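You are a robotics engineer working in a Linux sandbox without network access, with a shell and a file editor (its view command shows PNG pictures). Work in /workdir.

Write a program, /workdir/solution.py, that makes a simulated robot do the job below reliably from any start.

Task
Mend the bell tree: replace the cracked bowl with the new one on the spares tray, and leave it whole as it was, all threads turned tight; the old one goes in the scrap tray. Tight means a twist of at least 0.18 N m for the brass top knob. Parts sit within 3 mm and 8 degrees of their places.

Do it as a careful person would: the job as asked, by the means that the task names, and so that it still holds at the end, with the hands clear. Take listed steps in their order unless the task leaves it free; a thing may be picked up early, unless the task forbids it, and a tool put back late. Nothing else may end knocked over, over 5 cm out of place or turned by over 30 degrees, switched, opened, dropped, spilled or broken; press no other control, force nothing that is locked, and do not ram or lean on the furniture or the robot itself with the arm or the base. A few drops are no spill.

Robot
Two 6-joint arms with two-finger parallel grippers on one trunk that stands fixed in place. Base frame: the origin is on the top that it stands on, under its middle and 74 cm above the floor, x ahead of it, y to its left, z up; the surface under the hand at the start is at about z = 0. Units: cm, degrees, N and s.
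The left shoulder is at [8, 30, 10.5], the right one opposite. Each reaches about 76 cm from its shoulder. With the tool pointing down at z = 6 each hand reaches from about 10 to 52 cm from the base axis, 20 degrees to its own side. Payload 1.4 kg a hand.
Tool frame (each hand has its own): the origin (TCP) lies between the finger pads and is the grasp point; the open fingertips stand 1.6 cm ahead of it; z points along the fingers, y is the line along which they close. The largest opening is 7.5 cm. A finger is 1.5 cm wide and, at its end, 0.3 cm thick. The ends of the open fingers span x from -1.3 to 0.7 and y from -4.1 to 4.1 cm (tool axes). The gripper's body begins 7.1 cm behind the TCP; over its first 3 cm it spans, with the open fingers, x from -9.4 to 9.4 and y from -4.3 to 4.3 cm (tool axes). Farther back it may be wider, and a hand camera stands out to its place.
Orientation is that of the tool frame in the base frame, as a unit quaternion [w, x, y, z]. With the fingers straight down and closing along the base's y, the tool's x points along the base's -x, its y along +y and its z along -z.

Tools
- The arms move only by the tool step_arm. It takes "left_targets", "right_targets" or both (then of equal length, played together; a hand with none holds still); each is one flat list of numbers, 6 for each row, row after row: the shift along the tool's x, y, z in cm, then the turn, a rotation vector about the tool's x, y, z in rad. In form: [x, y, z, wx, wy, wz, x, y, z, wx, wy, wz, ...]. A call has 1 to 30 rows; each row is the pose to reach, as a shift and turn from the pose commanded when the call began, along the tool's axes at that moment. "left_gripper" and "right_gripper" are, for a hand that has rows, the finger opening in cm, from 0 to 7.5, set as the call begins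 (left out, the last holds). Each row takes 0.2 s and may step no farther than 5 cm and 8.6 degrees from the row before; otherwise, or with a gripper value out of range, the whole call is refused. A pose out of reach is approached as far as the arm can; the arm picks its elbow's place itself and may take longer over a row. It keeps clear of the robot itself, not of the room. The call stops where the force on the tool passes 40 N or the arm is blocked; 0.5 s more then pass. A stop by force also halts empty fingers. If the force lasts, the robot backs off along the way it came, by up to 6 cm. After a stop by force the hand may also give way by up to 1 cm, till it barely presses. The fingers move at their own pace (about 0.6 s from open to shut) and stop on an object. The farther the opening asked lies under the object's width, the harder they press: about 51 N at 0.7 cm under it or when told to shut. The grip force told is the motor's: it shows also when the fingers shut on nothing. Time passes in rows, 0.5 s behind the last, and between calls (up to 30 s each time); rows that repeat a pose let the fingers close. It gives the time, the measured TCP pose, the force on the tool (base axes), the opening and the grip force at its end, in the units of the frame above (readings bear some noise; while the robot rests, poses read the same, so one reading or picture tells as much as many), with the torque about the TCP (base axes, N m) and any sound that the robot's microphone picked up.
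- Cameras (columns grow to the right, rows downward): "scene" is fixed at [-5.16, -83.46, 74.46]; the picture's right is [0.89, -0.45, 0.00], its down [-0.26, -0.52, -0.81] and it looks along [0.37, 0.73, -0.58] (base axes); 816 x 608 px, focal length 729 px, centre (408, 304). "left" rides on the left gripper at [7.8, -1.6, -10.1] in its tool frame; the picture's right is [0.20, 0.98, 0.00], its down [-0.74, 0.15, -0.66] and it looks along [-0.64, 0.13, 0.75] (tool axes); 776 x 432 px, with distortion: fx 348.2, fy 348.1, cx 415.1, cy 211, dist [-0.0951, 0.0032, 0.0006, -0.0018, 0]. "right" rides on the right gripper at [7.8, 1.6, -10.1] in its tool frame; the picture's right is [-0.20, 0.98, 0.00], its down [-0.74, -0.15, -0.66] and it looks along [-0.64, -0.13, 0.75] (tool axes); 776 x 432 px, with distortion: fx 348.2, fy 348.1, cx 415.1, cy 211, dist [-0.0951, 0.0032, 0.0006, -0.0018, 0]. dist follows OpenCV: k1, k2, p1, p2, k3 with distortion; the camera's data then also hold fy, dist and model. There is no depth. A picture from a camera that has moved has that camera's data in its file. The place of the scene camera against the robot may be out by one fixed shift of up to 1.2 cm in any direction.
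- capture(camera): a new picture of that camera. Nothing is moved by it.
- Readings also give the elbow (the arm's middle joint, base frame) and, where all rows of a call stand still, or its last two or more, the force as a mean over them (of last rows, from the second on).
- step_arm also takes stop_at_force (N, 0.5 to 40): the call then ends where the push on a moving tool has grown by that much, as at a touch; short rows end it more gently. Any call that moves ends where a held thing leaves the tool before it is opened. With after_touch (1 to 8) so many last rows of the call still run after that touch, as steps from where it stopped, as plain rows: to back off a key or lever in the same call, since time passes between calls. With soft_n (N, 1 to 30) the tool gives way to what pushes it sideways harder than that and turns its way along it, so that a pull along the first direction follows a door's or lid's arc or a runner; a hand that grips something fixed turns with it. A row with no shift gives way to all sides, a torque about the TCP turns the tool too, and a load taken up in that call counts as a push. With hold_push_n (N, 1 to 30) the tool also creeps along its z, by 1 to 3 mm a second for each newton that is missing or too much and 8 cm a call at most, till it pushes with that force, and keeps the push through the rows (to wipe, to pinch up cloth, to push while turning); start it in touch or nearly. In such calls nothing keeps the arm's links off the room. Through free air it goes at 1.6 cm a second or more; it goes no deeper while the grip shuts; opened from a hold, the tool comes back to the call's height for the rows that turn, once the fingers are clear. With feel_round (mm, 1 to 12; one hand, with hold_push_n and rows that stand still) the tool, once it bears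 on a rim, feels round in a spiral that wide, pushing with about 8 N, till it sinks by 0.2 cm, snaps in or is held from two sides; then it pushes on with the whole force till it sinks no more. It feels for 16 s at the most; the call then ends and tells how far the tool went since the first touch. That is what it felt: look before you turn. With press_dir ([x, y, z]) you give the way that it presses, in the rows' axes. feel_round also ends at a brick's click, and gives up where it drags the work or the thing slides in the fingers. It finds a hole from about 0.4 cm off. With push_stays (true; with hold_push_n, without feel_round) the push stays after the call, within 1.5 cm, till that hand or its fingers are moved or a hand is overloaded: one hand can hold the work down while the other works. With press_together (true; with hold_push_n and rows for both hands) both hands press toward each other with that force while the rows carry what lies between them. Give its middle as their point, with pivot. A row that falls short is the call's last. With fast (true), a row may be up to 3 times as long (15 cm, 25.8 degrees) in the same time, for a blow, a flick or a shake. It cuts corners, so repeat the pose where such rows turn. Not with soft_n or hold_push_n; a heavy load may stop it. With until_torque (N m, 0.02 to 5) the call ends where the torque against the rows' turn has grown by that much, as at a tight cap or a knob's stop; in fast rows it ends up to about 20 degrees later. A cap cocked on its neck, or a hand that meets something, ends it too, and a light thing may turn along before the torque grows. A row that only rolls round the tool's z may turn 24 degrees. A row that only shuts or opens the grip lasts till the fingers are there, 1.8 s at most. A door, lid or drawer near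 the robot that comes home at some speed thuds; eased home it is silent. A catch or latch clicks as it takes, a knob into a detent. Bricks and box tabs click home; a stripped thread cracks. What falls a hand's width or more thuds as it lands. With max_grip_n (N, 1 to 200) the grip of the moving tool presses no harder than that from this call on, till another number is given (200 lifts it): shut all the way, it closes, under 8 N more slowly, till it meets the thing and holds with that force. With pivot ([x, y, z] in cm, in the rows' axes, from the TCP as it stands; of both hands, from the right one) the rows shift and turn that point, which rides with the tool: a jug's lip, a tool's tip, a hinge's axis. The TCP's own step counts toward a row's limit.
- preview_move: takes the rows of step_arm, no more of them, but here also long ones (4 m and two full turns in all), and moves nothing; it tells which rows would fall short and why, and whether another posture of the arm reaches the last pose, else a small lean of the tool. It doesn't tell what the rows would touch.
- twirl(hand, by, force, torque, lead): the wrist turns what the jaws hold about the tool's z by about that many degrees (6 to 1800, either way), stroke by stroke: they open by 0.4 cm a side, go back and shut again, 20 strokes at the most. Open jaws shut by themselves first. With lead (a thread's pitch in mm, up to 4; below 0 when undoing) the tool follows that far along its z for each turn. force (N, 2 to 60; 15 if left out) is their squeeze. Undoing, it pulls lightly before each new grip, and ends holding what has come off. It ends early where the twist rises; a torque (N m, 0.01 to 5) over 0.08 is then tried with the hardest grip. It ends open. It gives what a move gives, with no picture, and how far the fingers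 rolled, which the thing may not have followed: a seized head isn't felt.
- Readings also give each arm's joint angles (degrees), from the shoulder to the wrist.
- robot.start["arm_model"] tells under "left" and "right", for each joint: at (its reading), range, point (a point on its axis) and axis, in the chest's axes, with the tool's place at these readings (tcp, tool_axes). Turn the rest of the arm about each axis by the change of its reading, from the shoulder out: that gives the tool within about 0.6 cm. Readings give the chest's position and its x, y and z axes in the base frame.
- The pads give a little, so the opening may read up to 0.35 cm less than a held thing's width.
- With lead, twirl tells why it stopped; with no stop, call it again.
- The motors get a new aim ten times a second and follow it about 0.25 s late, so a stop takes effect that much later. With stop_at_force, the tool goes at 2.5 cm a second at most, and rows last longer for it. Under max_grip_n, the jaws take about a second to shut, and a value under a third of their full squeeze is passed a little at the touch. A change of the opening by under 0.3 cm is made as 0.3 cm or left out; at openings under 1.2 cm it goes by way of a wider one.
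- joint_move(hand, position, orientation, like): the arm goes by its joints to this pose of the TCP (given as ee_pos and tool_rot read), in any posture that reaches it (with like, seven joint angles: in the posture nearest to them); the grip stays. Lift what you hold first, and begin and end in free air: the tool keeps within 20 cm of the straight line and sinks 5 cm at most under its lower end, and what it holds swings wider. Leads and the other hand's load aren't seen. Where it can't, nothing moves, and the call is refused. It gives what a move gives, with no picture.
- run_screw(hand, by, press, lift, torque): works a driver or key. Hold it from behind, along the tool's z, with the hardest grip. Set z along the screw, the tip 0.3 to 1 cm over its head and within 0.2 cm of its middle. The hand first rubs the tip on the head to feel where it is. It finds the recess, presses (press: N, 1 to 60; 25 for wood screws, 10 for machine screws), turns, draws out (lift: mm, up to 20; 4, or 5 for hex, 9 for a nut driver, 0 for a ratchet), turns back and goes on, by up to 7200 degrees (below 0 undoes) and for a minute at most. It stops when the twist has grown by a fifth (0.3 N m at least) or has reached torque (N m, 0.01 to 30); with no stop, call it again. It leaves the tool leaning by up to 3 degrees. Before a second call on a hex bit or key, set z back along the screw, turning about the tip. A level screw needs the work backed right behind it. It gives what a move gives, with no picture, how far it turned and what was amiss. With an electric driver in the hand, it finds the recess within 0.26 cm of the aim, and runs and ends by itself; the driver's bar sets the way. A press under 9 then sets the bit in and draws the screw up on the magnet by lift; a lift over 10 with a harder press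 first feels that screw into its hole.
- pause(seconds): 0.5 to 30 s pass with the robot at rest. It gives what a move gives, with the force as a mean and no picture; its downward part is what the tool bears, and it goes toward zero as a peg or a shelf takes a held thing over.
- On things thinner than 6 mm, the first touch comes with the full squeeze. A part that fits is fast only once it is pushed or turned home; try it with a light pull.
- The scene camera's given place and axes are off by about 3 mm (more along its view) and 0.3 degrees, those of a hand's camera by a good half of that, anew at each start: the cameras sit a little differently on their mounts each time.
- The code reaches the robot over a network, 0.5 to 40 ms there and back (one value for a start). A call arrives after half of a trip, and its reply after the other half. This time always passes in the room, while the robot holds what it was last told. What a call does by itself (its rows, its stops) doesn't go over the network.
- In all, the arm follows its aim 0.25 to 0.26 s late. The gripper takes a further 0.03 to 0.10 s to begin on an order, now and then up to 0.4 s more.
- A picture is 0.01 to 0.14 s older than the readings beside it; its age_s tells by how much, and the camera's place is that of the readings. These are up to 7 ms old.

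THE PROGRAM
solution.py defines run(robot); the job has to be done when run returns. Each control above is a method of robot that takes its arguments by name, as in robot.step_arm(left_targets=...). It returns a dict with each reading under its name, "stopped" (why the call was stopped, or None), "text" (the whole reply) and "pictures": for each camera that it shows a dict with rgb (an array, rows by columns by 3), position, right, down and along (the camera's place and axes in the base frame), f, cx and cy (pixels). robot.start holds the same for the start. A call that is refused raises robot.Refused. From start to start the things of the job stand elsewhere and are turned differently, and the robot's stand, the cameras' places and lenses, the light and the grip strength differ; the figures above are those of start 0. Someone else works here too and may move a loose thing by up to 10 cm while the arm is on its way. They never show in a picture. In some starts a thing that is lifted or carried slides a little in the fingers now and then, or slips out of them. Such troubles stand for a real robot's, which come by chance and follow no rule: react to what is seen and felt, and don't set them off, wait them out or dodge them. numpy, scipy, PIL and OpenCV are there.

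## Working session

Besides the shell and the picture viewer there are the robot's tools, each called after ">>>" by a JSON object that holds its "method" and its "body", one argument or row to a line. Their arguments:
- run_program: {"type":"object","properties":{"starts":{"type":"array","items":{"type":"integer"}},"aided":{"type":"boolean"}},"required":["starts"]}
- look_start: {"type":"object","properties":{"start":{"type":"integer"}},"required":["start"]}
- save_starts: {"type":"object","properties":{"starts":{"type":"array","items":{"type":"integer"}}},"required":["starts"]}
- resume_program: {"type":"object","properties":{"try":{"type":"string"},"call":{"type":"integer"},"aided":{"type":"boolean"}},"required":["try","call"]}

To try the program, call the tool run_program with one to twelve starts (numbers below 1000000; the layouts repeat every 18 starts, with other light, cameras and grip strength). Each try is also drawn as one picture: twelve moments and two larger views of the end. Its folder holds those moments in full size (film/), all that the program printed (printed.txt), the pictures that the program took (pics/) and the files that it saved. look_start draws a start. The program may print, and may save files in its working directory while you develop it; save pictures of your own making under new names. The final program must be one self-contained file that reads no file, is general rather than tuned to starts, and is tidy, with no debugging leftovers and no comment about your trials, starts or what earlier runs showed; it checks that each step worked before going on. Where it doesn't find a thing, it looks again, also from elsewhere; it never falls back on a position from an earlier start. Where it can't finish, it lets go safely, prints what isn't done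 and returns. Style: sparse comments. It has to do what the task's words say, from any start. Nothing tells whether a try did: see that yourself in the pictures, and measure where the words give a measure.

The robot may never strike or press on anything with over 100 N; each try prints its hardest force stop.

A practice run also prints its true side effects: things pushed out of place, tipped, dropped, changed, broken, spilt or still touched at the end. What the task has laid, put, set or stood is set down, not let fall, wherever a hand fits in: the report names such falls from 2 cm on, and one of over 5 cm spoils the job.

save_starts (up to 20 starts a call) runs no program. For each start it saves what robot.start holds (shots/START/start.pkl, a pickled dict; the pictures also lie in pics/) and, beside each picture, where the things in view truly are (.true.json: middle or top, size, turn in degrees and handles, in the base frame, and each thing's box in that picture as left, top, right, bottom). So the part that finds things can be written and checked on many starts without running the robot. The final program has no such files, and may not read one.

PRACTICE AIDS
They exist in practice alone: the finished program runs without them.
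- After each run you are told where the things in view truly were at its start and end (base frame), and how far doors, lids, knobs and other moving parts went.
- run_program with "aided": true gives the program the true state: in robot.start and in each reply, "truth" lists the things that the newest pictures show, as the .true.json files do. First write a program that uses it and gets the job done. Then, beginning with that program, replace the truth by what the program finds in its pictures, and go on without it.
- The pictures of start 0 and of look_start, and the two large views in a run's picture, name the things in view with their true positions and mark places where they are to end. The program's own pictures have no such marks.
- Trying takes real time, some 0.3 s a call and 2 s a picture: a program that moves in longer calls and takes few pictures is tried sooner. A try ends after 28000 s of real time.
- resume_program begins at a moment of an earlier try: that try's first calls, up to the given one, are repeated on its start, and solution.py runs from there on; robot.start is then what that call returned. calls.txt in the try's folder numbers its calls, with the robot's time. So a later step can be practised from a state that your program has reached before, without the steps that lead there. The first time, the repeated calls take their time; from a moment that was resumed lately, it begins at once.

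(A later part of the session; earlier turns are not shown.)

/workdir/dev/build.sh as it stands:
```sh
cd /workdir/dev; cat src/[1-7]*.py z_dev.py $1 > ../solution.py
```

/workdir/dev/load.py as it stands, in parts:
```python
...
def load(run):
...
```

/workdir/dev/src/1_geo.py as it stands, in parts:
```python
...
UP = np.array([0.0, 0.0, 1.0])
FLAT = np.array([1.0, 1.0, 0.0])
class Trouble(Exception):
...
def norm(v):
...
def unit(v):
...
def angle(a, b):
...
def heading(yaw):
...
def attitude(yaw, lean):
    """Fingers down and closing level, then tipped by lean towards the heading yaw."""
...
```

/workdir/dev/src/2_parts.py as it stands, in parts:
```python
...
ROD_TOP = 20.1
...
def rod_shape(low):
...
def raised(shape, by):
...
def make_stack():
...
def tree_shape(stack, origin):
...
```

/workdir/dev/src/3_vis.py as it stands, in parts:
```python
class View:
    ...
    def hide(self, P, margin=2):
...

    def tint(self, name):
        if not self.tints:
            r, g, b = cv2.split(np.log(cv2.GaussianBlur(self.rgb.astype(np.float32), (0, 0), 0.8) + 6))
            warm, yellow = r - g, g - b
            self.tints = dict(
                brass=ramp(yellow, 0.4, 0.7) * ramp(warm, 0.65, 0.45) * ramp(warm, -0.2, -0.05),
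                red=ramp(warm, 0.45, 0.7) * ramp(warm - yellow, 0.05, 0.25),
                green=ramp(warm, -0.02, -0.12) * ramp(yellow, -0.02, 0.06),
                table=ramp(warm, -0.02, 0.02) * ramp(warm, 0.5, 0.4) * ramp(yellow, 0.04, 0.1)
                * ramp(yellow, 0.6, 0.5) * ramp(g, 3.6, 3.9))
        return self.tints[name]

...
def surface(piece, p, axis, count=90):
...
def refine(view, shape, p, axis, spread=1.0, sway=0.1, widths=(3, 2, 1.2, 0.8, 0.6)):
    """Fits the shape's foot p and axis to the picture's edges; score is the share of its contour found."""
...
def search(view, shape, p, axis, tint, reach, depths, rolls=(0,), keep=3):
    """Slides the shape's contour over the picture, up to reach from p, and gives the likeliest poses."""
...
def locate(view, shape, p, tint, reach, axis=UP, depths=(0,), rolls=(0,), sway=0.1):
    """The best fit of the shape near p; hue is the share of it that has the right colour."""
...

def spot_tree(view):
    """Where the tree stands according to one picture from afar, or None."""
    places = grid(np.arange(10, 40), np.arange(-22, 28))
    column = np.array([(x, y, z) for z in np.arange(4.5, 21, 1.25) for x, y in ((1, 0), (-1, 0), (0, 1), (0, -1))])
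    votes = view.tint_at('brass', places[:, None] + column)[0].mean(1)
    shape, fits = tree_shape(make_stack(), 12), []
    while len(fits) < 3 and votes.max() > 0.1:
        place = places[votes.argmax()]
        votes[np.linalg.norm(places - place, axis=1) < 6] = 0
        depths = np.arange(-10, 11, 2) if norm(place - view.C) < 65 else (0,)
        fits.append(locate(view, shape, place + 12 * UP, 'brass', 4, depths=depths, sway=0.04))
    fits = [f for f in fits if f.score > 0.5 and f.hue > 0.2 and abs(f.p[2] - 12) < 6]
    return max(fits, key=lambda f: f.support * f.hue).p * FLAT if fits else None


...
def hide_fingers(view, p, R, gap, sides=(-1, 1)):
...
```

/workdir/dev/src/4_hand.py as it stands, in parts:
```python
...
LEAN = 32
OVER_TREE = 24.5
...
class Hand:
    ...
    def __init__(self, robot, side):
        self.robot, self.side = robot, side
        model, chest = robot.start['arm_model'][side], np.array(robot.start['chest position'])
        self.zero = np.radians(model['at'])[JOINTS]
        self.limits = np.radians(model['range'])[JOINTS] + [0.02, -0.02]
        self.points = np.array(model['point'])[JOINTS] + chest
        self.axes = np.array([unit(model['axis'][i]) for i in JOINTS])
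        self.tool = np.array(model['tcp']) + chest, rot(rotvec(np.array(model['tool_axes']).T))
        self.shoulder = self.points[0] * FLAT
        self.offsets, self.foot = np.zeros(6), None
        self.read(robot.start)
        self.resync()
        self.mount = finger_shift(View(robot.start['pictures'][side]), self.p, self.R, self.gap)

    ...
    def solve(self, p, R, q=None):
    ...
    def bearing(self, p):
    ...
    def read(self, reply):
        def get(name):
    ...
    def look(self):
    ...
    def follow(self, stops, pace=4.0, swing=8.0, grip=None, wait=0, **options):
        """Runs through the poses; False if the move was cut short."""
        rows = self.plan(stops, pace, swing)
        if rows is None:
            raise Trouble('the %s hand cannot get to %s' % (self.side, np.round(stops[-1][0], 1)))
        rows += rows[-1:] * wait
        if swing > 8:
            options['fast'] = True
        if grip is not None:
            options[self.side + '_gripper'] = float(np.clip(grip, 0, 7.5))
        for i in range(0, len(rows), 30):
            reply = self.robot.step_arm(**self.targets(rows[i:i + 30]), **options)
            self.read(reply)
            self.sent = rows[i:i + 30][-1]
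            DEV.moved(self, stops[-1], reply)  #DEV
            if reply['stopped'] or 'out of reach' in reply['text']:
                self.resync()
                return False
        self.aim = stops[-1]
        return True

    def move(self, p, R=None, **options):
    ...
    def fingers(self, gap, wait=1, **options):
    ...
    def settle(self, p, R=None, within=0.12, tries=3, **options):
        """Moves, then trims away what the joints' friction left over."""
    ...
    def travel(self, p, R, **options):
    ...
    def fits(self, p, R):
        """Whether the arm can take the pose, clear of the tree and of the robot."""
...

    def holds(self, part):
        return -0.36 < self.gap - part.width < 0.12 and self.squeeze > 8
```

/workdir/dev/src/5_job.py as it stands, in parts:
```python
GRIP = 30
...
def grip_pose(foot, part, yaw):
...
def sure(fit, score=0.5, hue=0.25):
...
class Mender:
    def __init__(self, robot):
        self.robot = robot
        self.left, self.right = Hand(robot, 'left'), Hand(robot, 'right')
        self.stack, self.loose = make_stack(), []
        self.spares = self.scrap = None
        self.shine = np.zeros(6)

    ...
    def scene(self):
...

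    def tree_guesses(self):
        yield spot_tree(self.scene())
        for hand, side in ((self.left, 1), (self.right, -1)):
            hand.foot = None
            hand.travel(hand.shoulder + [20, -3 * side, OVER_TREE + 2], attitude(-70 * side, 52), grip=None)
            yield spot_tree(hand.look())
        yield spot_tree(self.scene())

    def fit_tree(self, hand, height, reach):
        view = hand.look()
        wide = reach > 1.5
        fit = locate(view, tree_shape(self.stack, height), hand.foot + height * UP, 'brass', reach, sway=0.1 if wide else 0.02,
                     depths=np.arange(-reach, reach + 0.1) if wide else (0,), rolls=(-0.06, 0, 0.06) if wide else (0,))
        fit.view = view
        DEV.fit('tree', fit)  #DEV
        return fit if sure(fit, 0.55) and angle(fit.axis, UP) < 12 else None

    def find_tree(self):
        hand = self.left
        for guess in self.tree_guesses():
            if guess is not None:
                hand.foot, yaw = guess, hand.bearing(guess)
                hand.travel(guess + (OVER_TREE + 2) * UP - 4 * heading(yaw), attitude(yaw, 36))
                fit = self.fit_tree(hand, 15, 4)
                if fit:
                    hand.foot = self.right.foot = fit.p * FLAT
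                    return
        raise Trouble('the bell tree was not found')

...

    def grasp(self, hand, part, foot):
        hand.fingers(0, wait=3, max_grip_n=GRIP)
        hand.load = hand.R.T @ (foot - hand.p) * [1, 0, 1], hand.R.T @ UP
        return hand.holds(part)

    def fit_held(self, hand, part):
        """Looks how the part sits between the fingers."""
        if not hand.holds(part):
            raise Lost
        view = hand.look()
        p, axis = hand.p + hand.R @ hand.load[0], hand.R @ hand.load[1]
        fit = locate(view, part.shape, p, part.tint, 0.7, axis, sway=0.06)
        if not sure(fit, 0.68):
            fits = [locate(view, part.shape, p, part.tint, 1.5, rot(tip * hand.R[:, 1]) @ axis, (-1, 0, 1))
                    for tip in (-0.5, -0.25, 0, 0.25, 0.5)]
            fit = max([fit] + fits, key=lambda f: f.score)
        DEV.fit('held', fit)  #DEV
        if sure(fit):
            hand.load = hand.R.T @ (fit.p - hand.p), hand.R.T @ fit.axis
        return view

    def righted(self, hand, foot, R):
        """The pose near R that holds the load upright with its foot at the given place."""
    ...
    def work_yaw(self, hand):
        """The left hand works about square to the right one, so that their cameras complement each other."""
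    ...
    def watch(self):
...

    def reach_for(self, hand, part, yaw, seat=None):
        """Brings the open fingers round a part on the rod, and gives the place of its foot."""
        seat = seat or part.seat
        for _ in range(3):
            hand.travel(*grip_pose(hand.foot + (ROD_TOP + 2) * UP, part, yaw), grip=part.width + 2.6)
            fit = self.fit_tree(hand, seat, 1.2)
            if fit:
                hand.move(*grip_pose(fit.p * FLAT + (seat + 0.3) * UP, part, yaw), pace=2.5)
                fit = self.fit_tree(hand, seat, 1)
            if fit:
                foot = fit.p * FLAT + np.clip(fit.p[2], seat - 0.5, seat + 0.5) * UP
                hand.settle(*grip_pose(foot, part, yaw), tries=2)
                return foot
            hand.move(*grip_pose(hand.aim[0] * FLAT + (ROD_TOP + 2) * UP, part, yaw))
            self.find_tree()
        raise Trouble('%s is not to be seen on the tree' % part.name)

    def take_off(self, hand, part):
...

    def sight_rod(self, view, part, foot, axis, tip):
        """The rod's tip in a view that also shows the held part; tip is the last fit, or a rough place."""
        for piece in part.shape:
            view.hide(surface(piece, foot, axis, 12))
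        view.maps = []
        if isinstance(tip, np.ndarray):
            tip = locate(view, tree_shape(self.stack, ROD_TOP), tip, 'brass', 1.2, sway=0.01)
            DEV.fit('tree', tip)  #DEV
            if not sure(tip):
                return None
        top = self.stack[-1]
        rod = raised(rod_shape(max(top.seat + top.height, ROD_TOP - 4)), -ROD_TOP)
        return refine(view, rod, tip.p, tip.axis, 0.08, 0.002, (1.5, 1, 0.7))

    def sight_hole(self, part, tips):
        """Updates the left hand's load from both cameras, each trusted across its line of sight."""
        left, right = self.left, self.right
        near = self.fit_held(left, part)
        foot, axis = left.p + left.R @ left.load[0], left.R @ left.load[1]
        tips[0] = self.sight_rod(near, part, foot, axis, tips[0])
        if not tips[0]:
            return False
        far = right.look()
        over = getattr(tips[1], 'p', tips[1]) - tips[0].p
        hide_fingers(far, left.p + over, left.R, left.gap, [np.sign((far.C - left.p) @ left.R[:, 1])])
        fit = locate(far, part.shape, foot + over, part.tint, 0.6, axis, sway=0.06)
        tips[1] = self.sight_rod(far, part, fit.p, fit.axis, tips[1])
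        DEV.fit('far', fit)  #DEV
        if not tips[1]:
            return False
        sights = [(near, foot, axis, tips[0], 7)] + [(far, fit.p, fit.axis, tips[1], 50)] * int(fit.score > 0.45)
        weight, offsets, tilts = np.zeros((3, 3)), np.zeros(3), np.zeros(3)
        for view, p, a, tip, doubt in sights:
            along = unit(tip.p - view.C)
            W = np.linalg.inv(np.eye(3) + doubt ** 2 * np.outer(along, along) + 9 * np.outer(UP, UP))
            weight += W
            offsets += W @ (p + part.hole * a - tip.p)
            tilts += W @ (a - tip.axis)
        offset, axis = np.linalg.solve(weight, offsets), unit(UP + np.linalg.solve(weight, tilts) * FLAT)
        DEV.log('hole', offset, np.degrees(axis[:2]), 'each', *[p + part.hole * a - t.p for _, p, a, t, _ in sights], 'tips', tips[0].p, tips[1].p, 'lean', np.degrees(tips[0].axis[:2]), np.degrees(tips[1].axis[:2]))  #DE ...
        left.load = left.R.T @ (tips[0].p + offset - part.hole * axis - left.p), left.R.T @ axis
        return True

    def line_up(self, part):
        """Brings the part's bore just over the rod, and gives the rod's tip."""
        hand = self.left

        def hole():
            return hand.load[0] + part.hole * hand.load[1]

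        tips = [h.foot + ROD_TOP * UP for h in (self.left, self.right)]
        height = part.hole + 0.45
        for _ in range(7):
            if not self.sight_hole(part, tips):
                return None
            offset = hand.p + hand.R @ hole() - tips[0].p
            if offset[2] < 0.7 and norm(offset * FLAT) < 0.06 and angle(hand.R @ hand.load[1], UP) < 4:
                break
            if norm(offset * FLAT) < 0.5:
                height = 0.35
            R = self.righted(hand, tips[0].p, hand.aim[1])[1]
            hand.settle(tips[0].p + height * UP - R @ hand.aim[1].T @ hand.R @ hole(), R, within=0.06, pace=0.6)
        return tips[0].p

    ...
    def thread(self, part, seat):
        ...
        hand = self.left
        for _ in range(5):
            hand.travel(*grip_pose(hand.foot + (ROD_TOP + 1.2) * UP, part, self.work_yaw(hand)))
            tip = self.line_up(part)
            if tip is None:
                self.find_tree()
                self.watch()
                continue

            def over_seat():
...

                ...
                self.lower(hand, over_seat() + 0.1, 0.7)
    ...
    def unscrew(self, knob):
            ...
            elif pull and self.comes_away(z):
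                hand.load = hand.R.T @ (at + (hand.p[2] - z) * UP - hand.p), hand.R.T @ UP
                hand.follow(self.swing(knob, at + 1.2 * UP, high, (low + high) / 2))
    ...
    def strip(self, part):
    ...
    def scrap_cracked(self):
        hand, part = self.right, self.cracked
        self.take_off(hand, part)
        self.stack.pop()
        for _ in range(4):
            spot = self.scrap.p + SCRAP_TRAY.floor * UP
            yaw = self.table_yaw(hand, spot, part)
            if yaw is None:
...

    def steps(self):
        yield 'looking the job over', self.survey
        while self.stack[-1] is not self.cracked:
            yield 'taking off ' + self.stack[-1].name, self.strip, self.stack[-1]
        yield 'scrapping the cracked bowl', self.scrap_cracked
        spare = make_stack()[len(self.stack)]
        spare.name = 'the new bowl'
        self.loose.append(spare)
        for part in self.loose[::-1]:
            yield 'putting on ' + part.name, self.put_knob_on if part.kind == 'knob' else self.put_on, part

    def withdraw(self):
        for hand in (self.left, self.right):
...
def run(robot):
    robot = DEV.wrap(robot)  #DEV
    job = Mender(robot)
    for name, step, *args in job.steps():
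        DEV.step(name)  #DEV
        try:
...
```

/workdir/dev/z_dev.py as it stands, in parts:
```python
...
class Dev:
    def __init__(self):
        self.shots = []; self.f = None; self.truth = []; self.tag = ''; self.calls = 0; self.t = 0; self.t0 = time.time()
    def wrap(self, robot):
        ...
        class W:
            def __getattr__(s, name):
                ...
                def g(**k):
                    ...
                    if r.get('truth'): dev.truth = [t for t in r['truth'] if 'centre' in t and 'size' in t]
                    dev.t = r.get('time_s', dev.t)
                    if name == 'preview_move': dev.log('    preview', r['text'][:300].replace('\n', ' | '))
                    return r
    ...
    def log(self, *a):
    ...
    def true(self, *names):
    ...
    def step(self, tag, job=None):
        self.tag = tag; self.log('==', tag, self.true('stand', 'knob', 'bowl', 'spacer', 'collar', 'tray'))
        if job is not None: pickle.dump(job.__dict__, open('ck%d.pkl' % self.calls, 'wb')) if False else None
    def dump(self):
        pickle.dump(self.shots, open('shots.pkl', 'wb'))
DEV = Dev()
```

View /workdir/pics/z.png

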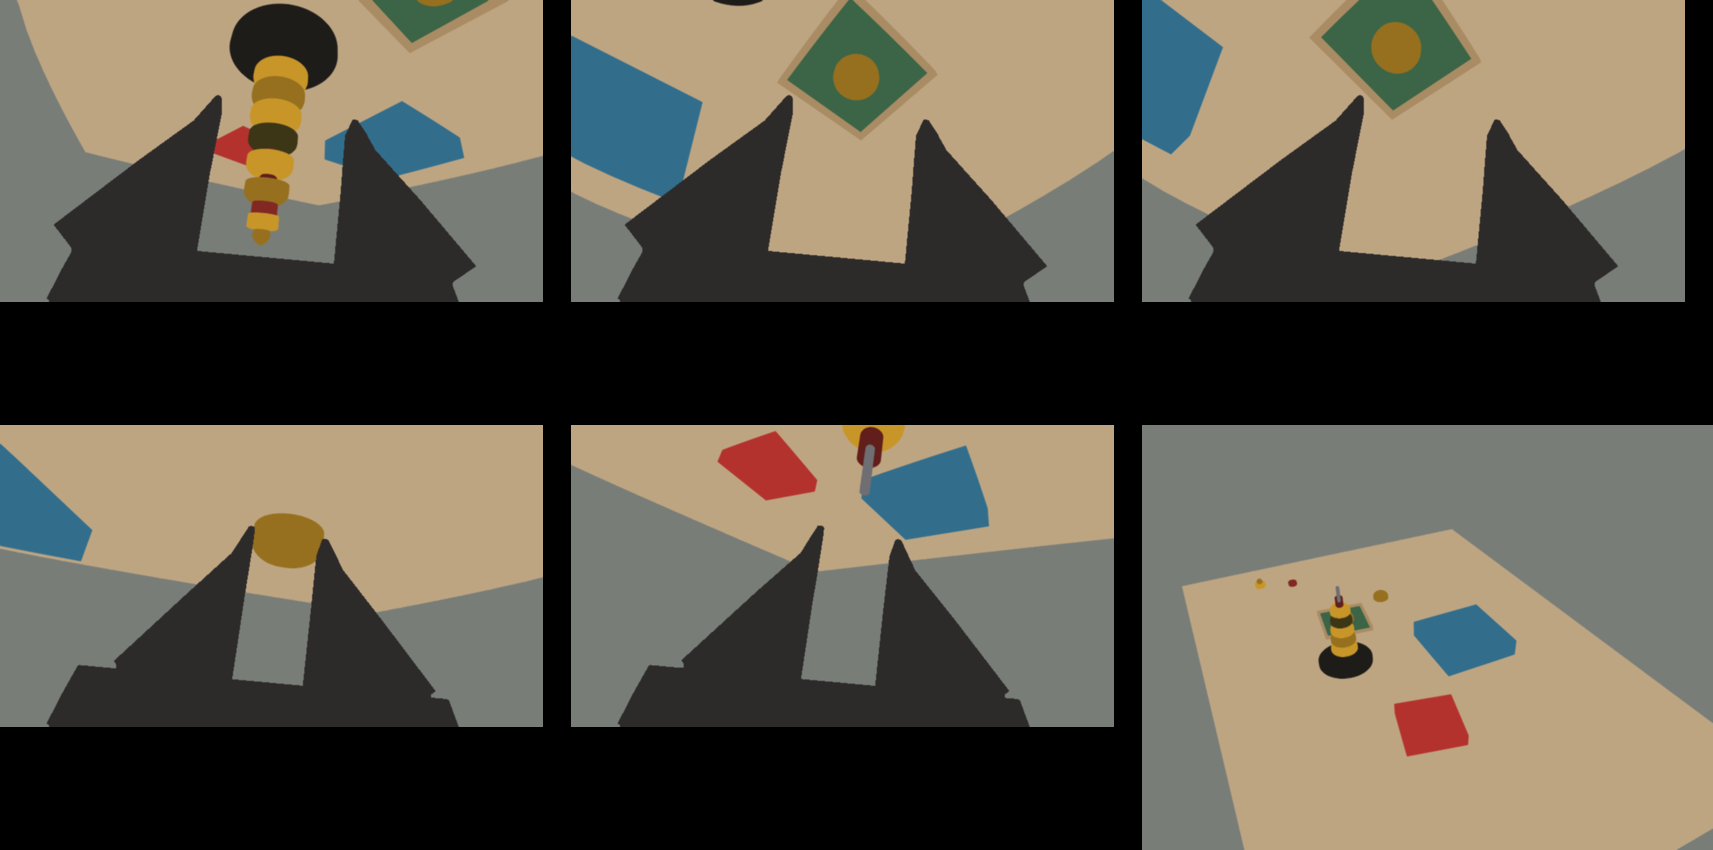

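```bash
cd /workdir/dev; cat > ed.py <<'E'
def sub(f,a,b,n=1):
    s=open('/workdir/dev/src/'+f).read()
    assert s.count(a)>=1,('missing',a)
    assert n==0 or s.count(a)==n,('count',s.count(a),a)
    open('/workdir/dev/src/'+f,'w').write(s.replace(a,b))
def redef(f,name,new):
    """replace method/function `name` by the text new"""
    import re
    s=open('/workdir/dev/src/'+f).read()
    m=re.search(r'^( *)def %s\('%name,s,re.M);ind=len(m.group(1))
    e=re.search(r'^ {0,%d}\S'%ind,s[m.end():][s[m.end():].index('\n'):],re.M)
    end=len(s) if not e else m.end()+s[m.end():].index('\n')+e.start()
    body=s[m.start():end];trail=body[len(body.rstrip('\n')):]
    open('/workdir/dev/src/'+f,'w').write(s[:m.start()]+(new.strip('\n')+trail if new.strip() else '')+s[end:])
E
python3 - <<'E'
exec(open('/workdir/dev/ed.py').read())
sub('3_vis.py','def spot_tree(view):','def spot_tree(view, stack):')
sub('3_vis.py','tree_shape(make_stack(), 12)','tree_shape(stack, 12)')
sub('3_vis.py','np.arange(4.5, 21, 1.25)','np.arange(4.5, stack[-1].seat + 1, 1.25)')
sub('3_vis.py',"""        return self.tints[name]""","""            self.tints['tree'] = np.maximum(self.tints['brass'], 0.5 * self.tints['red'])
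        return self.tints[name]""")
J='5_job.py'
redef(J,'tree_guesses','''
    def tree_guesses(self):
        yield spot_tree(self.scene(), self.stack)
        for hand in (self.left, self.right):
            yaw = -55 * np.sign(hand.shoulder[1])
            hand.foot = None
            hand.travel(hand.shoulder + 17 * heading(yaw) + (OVER_TREE + 2) * UP, attitude(yaw, 40))
            yield spot_tree(hand.look(), self.stack)
        yield spot_tree(self.scene(), self.stack)
''')
redef(J,'fit_tree','''
    def fit_tree(self, hand, height, reach):
        view = hand.look()
        if hand.part:
            view.hide_part(hand.part, *hand.loaded())
        wide = dict(depths=np.arange(-reach, reach + 0.1), rolls=(-0.06, 0, 0.06)) if reach > 1.5 else dict(sway=0.02)
        fit = locate(view, tree_shape(self.stack, height), hand.foot + height * UP, 'tree', reach, **wide)
        fit.view = view
        DEV.fit('tree', fit)  #DEV
        return fit if sure(fit, 0.55, 0.15) and angle(fit.axis, UP) < 12 else None

    def face_tree(self, hand, yaw, z, lean):
        poses = [(hand.foot + z * UP - back * heading(yaw), attitude(yaw, lean)) for back in (6, 4, 2, 0)]
        hand.travel(*next((pose for pose in poses if hand.fits(*pose)), poses[-1]))
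''')
redef(J,'find_tree','''
    def find_tree(self, hand):
        for guess in self.tree_guesses():
            if guess is not None:
                hand.foot = guess
                self.face_tree(hand, hand.bearing(guess), OVER_TREE + 1.5, 36)
                fit = self.fit_tree(hand, 15, 4)
                if fit:
                    self.left.foot = self.right.foot = fit.p * FLAT
                    return
        raise Trouble('the bell tree was not found')
''')
redef(J,'reach_for','''
    def approach(self, hand, yaw):
        """Comes up to the tree, makes sure of where it stands, and gives the fit of its rod's tip."""
        for _ in range(3):
            self.face_tree(hand, yaw, OVER_TREE - 0.5, LEAN)
            fit = self.fit_tree(hand, ROD_TOP, 1.2) or self.fit_tree(hand, ROD_TOP, 4)
            if fit:
                if norm(fit.p * FLAT - hand.foot) > 0.8:
                    hand.foot = fit.p * FLAT
                return fit
            self.find_tree(hand)
        raise Trouble('the tree does not look as it should')

    def reach_for(self, hand, part, yaw):
        """Brings the open fingers round a part on the rod, and gives the place of its foot."""
        for _ in range(3):
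            foot = self.approach(hand, yaw).p * FLAT
            over = grip_pose(foot + (ROD_TOP + 2) * UP, part, yaw)
            hand.follow([over, grip_pose(foot + (part.seat + 0.3) * UP, part, yaw)], pace=2.5, grip=part.width + 2.6)
            fit = self.fit_tree(hand, part.seat, 1.2)
            if fit:
                hand.settle(*grip_pose(fit.p, part, yaw), tries=2)
                return fit.p
            hand.move(*over)
        raise Trouble('%s is not to be seen on the tree' % part.name)
''')
redef(J,'grasp','''
    def grasp(self, hand, part, foot):
        hand.fingers(0, wait=3, max_grip_n=GRIP)
        hand.carry(part, foot - hand.R[:, 1] * (hand.R[:, 1] @ (foot - hand.p)), UP)
        return hand.holds(part)
''')
sub(J,"p, axis = hand.p + hand.R @ hand.load[0], hand.R @ hand.load[1]","p, axis = hand.loaded()")
sub(J,"hand.load = hand.R.T @ (fit.p - hand.p), hand.R.T @ fit.axis\n        return view","hand.carry(part, fit.p, fit.axis)\n        view.hide_part(part, *hand.loaded())\n        return view")
sub(J,"hand.p + hand.R @ hand.load[0]","hand.loaded()[0]",0)
sub(J,"hand.load = hand.R.T @ (at + (hand.p[2] - z) * UP - hand.p), hand.R.T @ UP","hand.carry(knob, at + (hand.p[2] - z) * UP, UP)")
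redef(J,'sight_rod','''
    def sight_rod(self, view, tip):
        top = self.stack[-1]
        rod = raised(rod_shape(max(top.seat + top.height, ROD_TOP - 4)), -ROD_TOP)
        return refine(view, rod, tip.p, tip.axis, 0.1, 0.002, (2, 1.4, 1, 0.7))
''')
redef(J,'sight_hole','''
    def sight_hole(self, part, tips):
        """Updates the rod's tips and the left hand's load from both cameras, each trusted across its line of sight."""
        left = self.left
        near, far = self.fit_held(left, part), self.right.look()
        foot, axis = left.loaded()
        tips[0] = self.sight_rod(near, tips[0])
        over = tips[1].p - tips[0].p
        hide_fingers(far, left.p + over, left.R, left.gap, [np.sign((far.C - left.p) @ left.R[:, 1])])
        fit = locate(far, part.shape, foot + over, part.tint, 0.6, axis, sway=0.06)
        far.hide_part(part, fit.p, fit.axis)
        tips[1] = self.sight_rod(far, tips[1])
        DEV.fit('far', fit)  #DEV
        sights = [(near, foot, axis, tips[0], 7)] + [(far, fit.p, fit.axis, tips[1], 50)] * int(fit.score > 0.45)
        weight, offsets, tilts = np.zeros((3, 3)), np.zeros(3), np.zeros(3)
        for view, p, a, tip, doubt in sights:
            along = unit(tip.p - view.C)
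            W = np.linalg.inv(np.eye(3) + doubt ** 2 * np.outer(along, along) + 9 * np.outer(UP, UP))
            weight += W
            offsets += W @ (p + part.hole * a - tip.p)
            tilts += W @ (a - tip.axis)
        offset, axis = np.linalg.solve(weight, offsets), unit(UP + np.linalg.solve(weight, tilts) * FLAT)
        DEV.log('hole', offset, np.degrees(axis[:2]), 'each', *[p + part.hole * a - t.p for _, p, a, t, _ in sights], 'tips', tips[0].p, tips[0].score, tips[1].p, tips[1].score, 'TRUE', DEV.true(part.kind)[-3:])  #DEV
        left.carry(part, tips[0].p + offset - part.hole * axis, axis)
''')
sub(J,"def line_up(self, part):","def line_up(self, part, tips):")
sub(J,"        tips = [h.foot + ROD_TOP * UP for h in (self.left, self.right)]\n","")
sub(J,"""            if not self.sight_hole(part, tips):
                return None
""","""            self.sight_hole(part, tips)
""")
sub(J,"""            hand.travel(*grip_pose(hand.foot + (ROD_TOP + 1.2) * UP, part, self.work_yaw(hand)))
            tip = self.line_up(part)
            if tip is None:
                self.find_tree()
                self.watch()
                continue
""","""            tips = [self.approach(hand, self.work_yaw(hand)), self.side_view(ROD_TOP)]
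            hand.move(*self.righted(hand, tips[0].p + 0.8 * UP, hand.aim[1]), pace=2)
            tip = self.line_up(part, tips)
""")
redef(J,'seated','''
    def side_view(self, height):
        """The tree as the watching right hand sees it."""
        hand = self.right
        for _ in range(3):
            fit = self.fit_tree(hand, height, 1.2) or self.fit_tree(hand, height, 4)
            if fit:
                return fit
            self.find_tree(self.left)
            self.watch()
        raise Trouble('the right hand has lost sight of the tree')

    def seated(self, part):
        tree = self.side_view(part.seat)
        fit = locate(tree.view, part.shape, tree.p, part.tint, 0.3, tree.axis, sway=0.05)
        DEV.fit('seated', fit)  #DEV
        return sure(fit, 0.45) and abs((fit.p - tree.p) @ unit(np.cross(tree.view.R[0], tree.p - tree.view.C))) < 0.35
''')
sub(J,"        self.find_tree()\n        self.calibrate","        self.find_tree(self.left)\n        self.calibrate")
sub('3_vis.py','''    def tint(self, name):''','''    def hide_part(self, part, p, axis):
        for piece in part.shape:
            self.hide(surface(piece, p, axis, 12))

    def tint(self, name):''')
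H='4_hand.py'
sub(H,"self.offsets, self.foot = np.zeros(6), None","self.offsets, self.foot, self.part, self.load = np.zeros(6), None, None, None")
sub(H,"""            options[self.side + '_gripper'] = float(np.clip(grip, 0, 7.5))
""","""            options[self.side + '_gripper'] = float(np.clip(grip, 0, 7.5))
        if grip:
            self.part = None
""")
sub(H,"    def holds(self, part):",'''    def carry(self, part, foot, axis):
        self.part, self.load = part, (self.R.T @ (foot - self.p), self.R.T @ axis)

    def loaded(self):
        """Foot and axis of the held part."""
        return self.p + self.R @ self.load[0], self.R @ self.load[1]

    def holds(self, part):''')
E
cat > all.sh <<'E'
cd /workdir/dev; (python3 fake.py 0 1 2 3 4 5 6 7 8 > /tmp/a.txt 2>&1 &  sleep 1; python3 fake.py 9 10 11 12 13 14 15 16 17 > /tmp/b.txt 2>&1; wait); cat /tmp/a.txt /tmp/b.txt | grep -v "real\|is mended" | cut -c1-150 | uniq | head -${1:-70}
E
bash all.sh
```

```text
start 0
  t 539 calls 439 pics 107 turns 0.0 scrap [-0.1 -0.1  0.4] bad [('the knob', array([20.5, 10. , 18.8]))]
start 1
  t 538 calls 430 pics 108 turns 0.0 scrap [-0.1 -0.1  0.4] bad [('the knob', array([16.5,  4.4, 18.8]))]
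start 2
  t 529 calls 423 pics 108 turns 0.0 scrap [-0.1 -0.1  0.4] bad [('the knob', array([22.3, -0.1, 18.8]))]
start 3
  t 540 calls 446 pics 109 turns 0.0 scrap [-0.1 -0.   0.4] bad [('the knob', array([18.2,  5.2, 18.8]))]
start 4
  t 534 calls 428 pics 107 turns 0.0 scrap [-0.1 -0.1  0.4] bad [('the knob', array([23.8,  9.3, 18.8]))]
start 5
  t 540 calls 455 pics 107 turns 0.0 scrap [-0.1 -0.   0.4] bad [('the knob', array([16.5, 13.2, 18.8]))]
start 6
  t 514 calls 420 pics 107 turns 0.0 scrap [-0.1 -0.2  0.4] bad [('the knob', array([26.9,  8.3, 18.8]))]
start 7
  t 531 calls 429 pics 108 turns 0.0 scrap [-0.1 -0.1  0.4] bad [('the knob', array([22.8,  6.1, 18.8]))]
start 8
  t 535 calls 442 pics 107 turns 0.0 scrap [-0.1 -0.   0.4] bad [('the knob', array([17.3,  6.3, 18.8]))]
start 9
  t 537 calls 431 pics 106 turns 0.0 scrap [-0.1 -0.   0.4] bad [('the knob', array([23.7, 15.3, 18.8]))]
start 10
  t 525 calls 423 pics 107 turns 0.0 scrap [-0.1 -0.1  0.4] bad [('the knob', array([22.4,  9. , 18.8]))]
start 11
  t 535 calls 430 pics 108 turns 0.0 scrap [-0.1  0.   0.4] bad [('the knob', array([20.8,  7.6, 18.8]))]
start 12
  t 537 calls 431 pics 107 turns 0.0 scrap [-0.2 -0.1  0.4] bad [('the knob', array([20. ,  8.7, 18.8]))]
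start 13
  t 532 calls 422 pics 108 turns 0.0 scrap [-0.1 -0.1  0.4] bad [('the knob', array([19.4,  0.2, 18.8]))]
start 14
  t 540 calls 434 pics 107 turns 0.0 scrap [-0.1 -0.   0.4] bad [('the knob', array([23.3, 13.8, 18.8]))]
start 15
  t 527 calls 431 pics 109 turns 0.0 scrap [-0.1 -0.1  0.4] bad [('the knob', array([24.5,  7.2, 18.8]))]
start 16
  t 546 calls 436 pics 110 turns 0.0 scrap [-0.1 -0.1  0.4] bad [('the knob', array([22.7, -5.1, 18.8]))]
start 17
  t 522 calls 423 pics 109 turns 0.0 scrap [-0.1 -0.1  0.4] bad [('the knob', array([24.2,  7.2, 18.8]))]
```

```bash
cd /workdir/dev; python3 - <<'E'
exec(open('/workdir/dev/ed.py').read())
J='5_job.py'
redef(J,'steps','''
    def steps(self):
        if not self.cracked:  #DEV
            yield 'looking the job over', self.survey  #DEV
        #FINAL yield 'looking the job over', self.survey
        while self.cracked in self.stack[:-1]:
            yield 'taking off ' + self.stack[-1].name, self.strip, self.stack[-1]
        if self.cracked in self.stack:
            yield 'scrapping the cracked bowl', self.scrap_cracked
        for part in self.loose[::-1]:
            yield 'putting on ' + part.name, self.put_knob_on if part.kind == 'knob' else self.put_on, part
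''')
sub(J,"self.spares = self.scrap = None","self.spares = self.scrap = self.cracked = None")
sub(J,"""        self.take_off(hand, part)
        self.stack.pop()
""","""        self.take_off(hand, part)
        self.stack.pop()
        self.loose.append(make_stack()[len(self.stack)])
        self.loose[-1].name = 'the new bowl'
""")
sub(J,"    job = Mender(robot)\n","    job = DEV.resume(robot) or Mender(robot)  #DEV\n    #FINAL job = Mender(robot)\n")
sub(J,"DEV.step(name)  #DEV","DEV.step(name, job)  #DEV")
s=open('z_dev.py').read()
a=s.index("        if job is not None");b=s.index("    def dump")
s=s[:a]+'''        self.t_step = self.t
        if job is not None:
            self.module(); pickle.dump(job, open('ck%d.pkl' % self.calls, 'wb'))
    def module(self):
        import sys, types
        if __name__ not in sys.modules:
            m = types.ModuleType(__name__); m.__dict__.update(globals()); sys.modules[__name__] = m
    def resume(self, robot):
        if robot.start.get('time_s', 1) == 0: return None
        self.module(); job = pickle.load(open(open('/workdir/dev/RESUME').read().strip(), 'rb'))
        job.robot = job.left.robot = job.right.robot = robot
        self.t_step = 1e9
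        return job
'''+s[b:]
s=s.replace("                    dev.t = r.get('time_s', dev.t)\n","""                    if dev.t == 0: dev.t_step = r.get('time_s', 0)
                    dev.t = r.get('time_s', dev.t)
                    if dev.t - dev.t_step > dev.budget * (1.7 if 'knob' in dev.tag else 1) or os.path.exists('/workdir/dev/STOP'): raise SystemError('budget ' + dev.tag)
""").replace("self.shots = [];","self.budget = 150; self.shots = [];")
open('z_dev.py','w').write(s)
E
python3 fake.py 0
```

```text
start 0
The bell tree is mended.
  t 539 calls 439 pics 107 turns 0.0 scrap [-0.1 -0.1  0.4] bad [('the knob', array([20.5, 10. , 18.8]))]
  real 22
```

>>> {"method": "run_program", "body": {
  "starts": [0,1,16],
  "aided": true
}}

```text
start 0: the program ran to its end; ended at 293 s after 197 calls; force stops 0; side effects: none; picture: runs/008_start0/film.png
truly, at the start (base frame, cm): bell tree stand middle [20.7, 9.8, 10.1], turned -85.0 degrees; bowl middle [20.7, 9.8, 4.6], turned -85.0 degrees; bowl middle [20.7, 9.8, 7.1], turned -85.0 degrees; bowl middle [20.7, 9.8, 9.6], turned -85.0 degrees; bowl middle [26.0, 25.8, 1.5], turned 83.0 degrees; bowl middle [20.7, 9.8, 14.6], turned -85.0 degrees; bowl middle [20.7, 9.8, 17.0], turned -85.0 degrees; red collar middle [20.7, 9.8, 18.4], turned -85.0 degrees; brass top knob middle [20.7, 9.8, 20.2], turned -85.0 degrees; cracked bowl middle [20.7, 9.8, 12.1], turned -85.0 degrees; scrap tray top [28.4, -18.6, 0.4], turned -103.0 degrees; bell tree leaflet middle [57.3, -33.7, 13.3], turned -81.0 degrees; spares tray middle [26.0, 25.8, 0.6], turned -97.0 degrees; scrap tray middle [28.4, -18.6, 1.3], turned -103.0 degrees; blue t-shirt middle [48.7, 3.1, 3.2], its own corners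 (two of the hem, then the upper outer ends) [[56.6, 3.5, 0.1], [49.4, 2.7, 0.1], [43.8, 12.9, 0.1], [54.2, -4.6, 0.1]], the middle of its top edge [40.3, 5.3, 0.5], 20% lying open
truly, at the end (base frame, cm): bell tree stand middle [20.7, 9.8, 10.1], turned -85.0 degrees; bowl middle [20.7, 9.8, 4.6], turned -85.0 degrees; bowl middle [20.7, 9.8, 7.1], turned -85.0 degrees; bowl middle [20.7, 9.8, 9.6], turned -85.0 degrees; bowl middle [26.0, 25.8, 1.5], turned 83.0 degrees; bowl middle [20.7, 9.8, 14.6], turned -86.0 degrees; wooden spacer middle [20.8, 9.8, 16.6], turned -89.0 degrees; brass top knob middle [38.8, 39.8, 1.3], turned -20.0 degrees; cracked bowl middle [20.7, 9.8, 12.1], turned -85.0 degrees; scrap tray top [28.4, -18.6, 0.4], turned -103.0 degrees; spares tray middle [26.0, 25.8, 0.6], turned -97.0 degrees; scrap tray middle [28.4, -18.6, 1.3], turned -103.0 degrees; bell tree leaflet middle [57.3, -33.7, 13.3], turned -81.0 degrees; blue t-shirt middle [48.7, 3.1, 3.2], its own corners (two of the hem, then the upper outer ends) [[56.6, 3.5, 0.1], [49.4, 2.7, 0.1], [43.8, 12.9, 0.1], [54.2, -4.6, 0.1]], the middle of its top edge [40.3, 5.3, 0.5], 20% lying open
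Not done: taking off bowl 6, and all that follows (bowl 6 does not come off).

start 1: the program crashed; ended at 302 s after 211 calls; force stops 0; side effects: tree knob is still touched; picture: runs/008_start1/film.png
truly, at the start (base frame, cm): bell tree stand middle [16.7, 4.1, 10.1], turned -148.0 degrees; bowl middle [16.7, 4.1, 4.6], turned -148.0 degrees; bowl middle [16.7, 4.1, 7.1], turned -148.0 degrees; bowl middle [16.7, 4.1, 9.6], turned -148.0 degrees; bowl middle [21.0, 24.3, 1.5], turned -138.0 degrees; bowl middle [16.7, 4.1, 14.6], turned -148.0 degrees; bowl middle [16.7, 4.1, 17.0], turned -148.0 degrees; red collar middle [16.7, 4.1, 18.4], turned -148.0 degrees; brass top knob middle [16.7, 4.1, 20.2], turned -148.0 degrees; cracked bowl middle [16.7, 4.1, 12.1], turned -148.0 degrees; bell tree leaflet middle [50.9, -37.3, 13.3], turned -90.0 degrees; scrap tray middle [23.3, -22.3, 1.3], turned -105.0 degrees; spares tray middle [23.0, 21.7, 0.6], turned -98.0 degrees; blue t-shirt middle [43.7, -1.9, 3.2], its own corners (two of the hem, then the upper outer ends) [[51.6, -1.5, 0.1], [44.4, -2.3, 0.1], [38.8, 7.9, 0.1], [49.2, -9.6, 0.1]], the middle of its top edge [35.3, 0.3, 0.5], 20% lying open
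truly, at the end (base frame, cm): bell tree stand middle [16.7, 4.1, 10.1], turned -148.0 degrees; bowl middle [16.7, 4.1, 4.6], turned -148.0 degrees; bowl middle [16.7, 4.1, 7.1], turned -148.0 degrees; bowl middle [16.7, 4.1, 9.6], turned -148.0 degrees; bowl middle [21.0, 24.3, 1.5], turned -138.0 degrees; bowl middle [16.7, 4.1, 14.6], turned -148.0 degrees; wooden spacer middle [16.7, 4.1, 16.6], turned -148.0 degrees; bowl middle [16.7, 4.1, 17.0], turned -148.0 degrees; red collar middle [16.7, 4.1, 18.4], turned -148.0 degrees; brass top knob middle [16.7, 4.1, 20.5], turned -2.0 degrees; cracked bowl middle [16.7, 4.1, 12.1], turned -148.0 degrees; scrap tray top [23.3, -22.3, 0.4], turned -105.0 degrees; scrap tray middle [23.3, -22.3, 1.3], turned -105.0 degrees; spares tray middle [23.0, 21.7, 0.6], turned -98.0 degrees; blue t-shirt middle [43.7, -1.9, 3.2], its own corners (two of the hem, then the upper outer ends) [[51.6, -1.5, 0.1], [44.4, -2.3, 0.1], [38.8, 7.9, 0.1], [49.2, -9.6, 0.1]], the middle of its top edge [35.3, 0.3, 0.5], 20% lying open
Traceback (most recent call last):
  File "solution.py", line 1286, in run
    step(*args)
    ~~~~^^^^^^^
  File "solution.py", line 1233, in strip
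    self.unscrew(part)
    ~~~~~~~~~~~~^^^^^^
  File "solution.py", line 1134, in unscrew
    done = hand.follow([hand.aim] + self.swing(knob, at, low, high, 13) + pull, swing=24, grip=0,
  File "solution.py", line 542, in follow
    reply = self.robot.step_arm(**self.targets(rows[i:i + 30]), **options)
  File "solution.py", line 1315, in g
    if dev.t - dev.t_step > dev.budget * (1.7 if 'knob' in dev.tag else 1) or os.path.exists('/workdir/dev/STOP'): raise SystemError('budget ' + dev.tag)
                                                                                                                   ^^^^^^^^^^^^^^^^^^^^^^^^^^^^^^^^^^^^^^
SystemError: budget taking off the knob

start 16: the program ran to its end; ended at 327 s after 248 calls; force stops 0; side effects: none; picture: runs/008_start16/film.png
truly, at the start (base frame, cm): bell tree stand middle [23.0, -5.5, 10.1], turned -89.0 degrees; bowl middle [23.0, -5.5, 4.6], turned -89.0 degrees; bowl middle [23.0, -5.5, 7.1], turned -89.0 degrees; bowl middle [23.0, -5.5, 9.6], turned -89.0 degrees; bowl middle [19.1, 19.5, 1.5], turned 148.0 degrees; bowl middle [23.0, -5.5, 14.6], turned -89.0 degrees; bowl middle [23.0, -5.5, 17.0], turned -89.0 degrees; red collar middle [23.0, -5.5, 18.4], turned -89.0 degrees; brass top knob middle [23.0, -5.5, 20.2], turned -89.0 degrees; cracked bowl middle [23.0, -5.5, 12.1], turned -89.0 degrees; scrap tray top [24.6, -22.3, 0.4], turned -76.0 degrees; bell tree leaflet middle [53.6, -41.0, 13.3], turned -89.0 degrees; scrap tray middle [24.6, -22.3, 1.3], turned -76.0 degrees; spares tray middle [21.7, 21.4, 0.6], turned -101.0 degrees; blue t-shirt middle [43.7, -1.9, 3.2], its own corners (two of the hem, then the upper outer ends) [[51.6, -1.5, 0.1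], [44.4, -2.3, 0.1], [38.8, 7.9, 0.1], [49.2, -9.6, 0.1]], the middle of its top edge [35.3, 0.3, 0.5], 20% lying open
truly, at the end (base frame, cm): bell tree stand middle [23.0, -5.5, 10.1], turned -89.0 degrees; bowl middle [23.0, -5.5, 4.6], turned -89.0 degrees; bowl middle [23.0, -5.5, 7.1], turned -89.0 degrees; bowl middle [23.0, -5.5, 9.6], turned -89.0 degrees; bowl middle [19.1, 19.5, 1.5], turned 148.0 degrees; wooden spacer middle [32.0, 30.9, 1.1], turned -32.0 degrees; bowl middle [29.9, 39.7, 0.9], turned -7.0 degrees; wooden spacer middle [39.5, 24.3, 1.1], turned -41.0 degrees; bowl middle [24.8, 47.2, 0.9], turned 14.0 degrees; red collar middle [39.9, 32.9, 0.5], turned -25.0 degrees; cracked bowl middle [23.0, -5.5, 12.1], turned -89.0 degrees; scrap tray top [24.6, -22.3, 0.4], turned -76.0 degrees; scrap tray middle [24.6, -22.3, 1.3], turned -76.0 degrees; spares tray middle [21.7, 21.4, 0.6], turned -101.0 degrees; bell tree leaflet middle [53.6, -41.0, 13.3], turned -89.0 degrees; blue t-shirt middle [43.7, -1.9, 3.2], its own corners (two of the hem, then the upper outer ends) [[51.6, -1.5, 0.1], [44.4, -2.3, 0.1], [38.8, 7.9, 0.1], [49.2, -9.6, 0.1]], the middle of its top edge [35.3, 0.3, 0.5], 20% lying open
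Not done: taking off spacer 5, and all that follows (spacer 5 was not found within reach).
```

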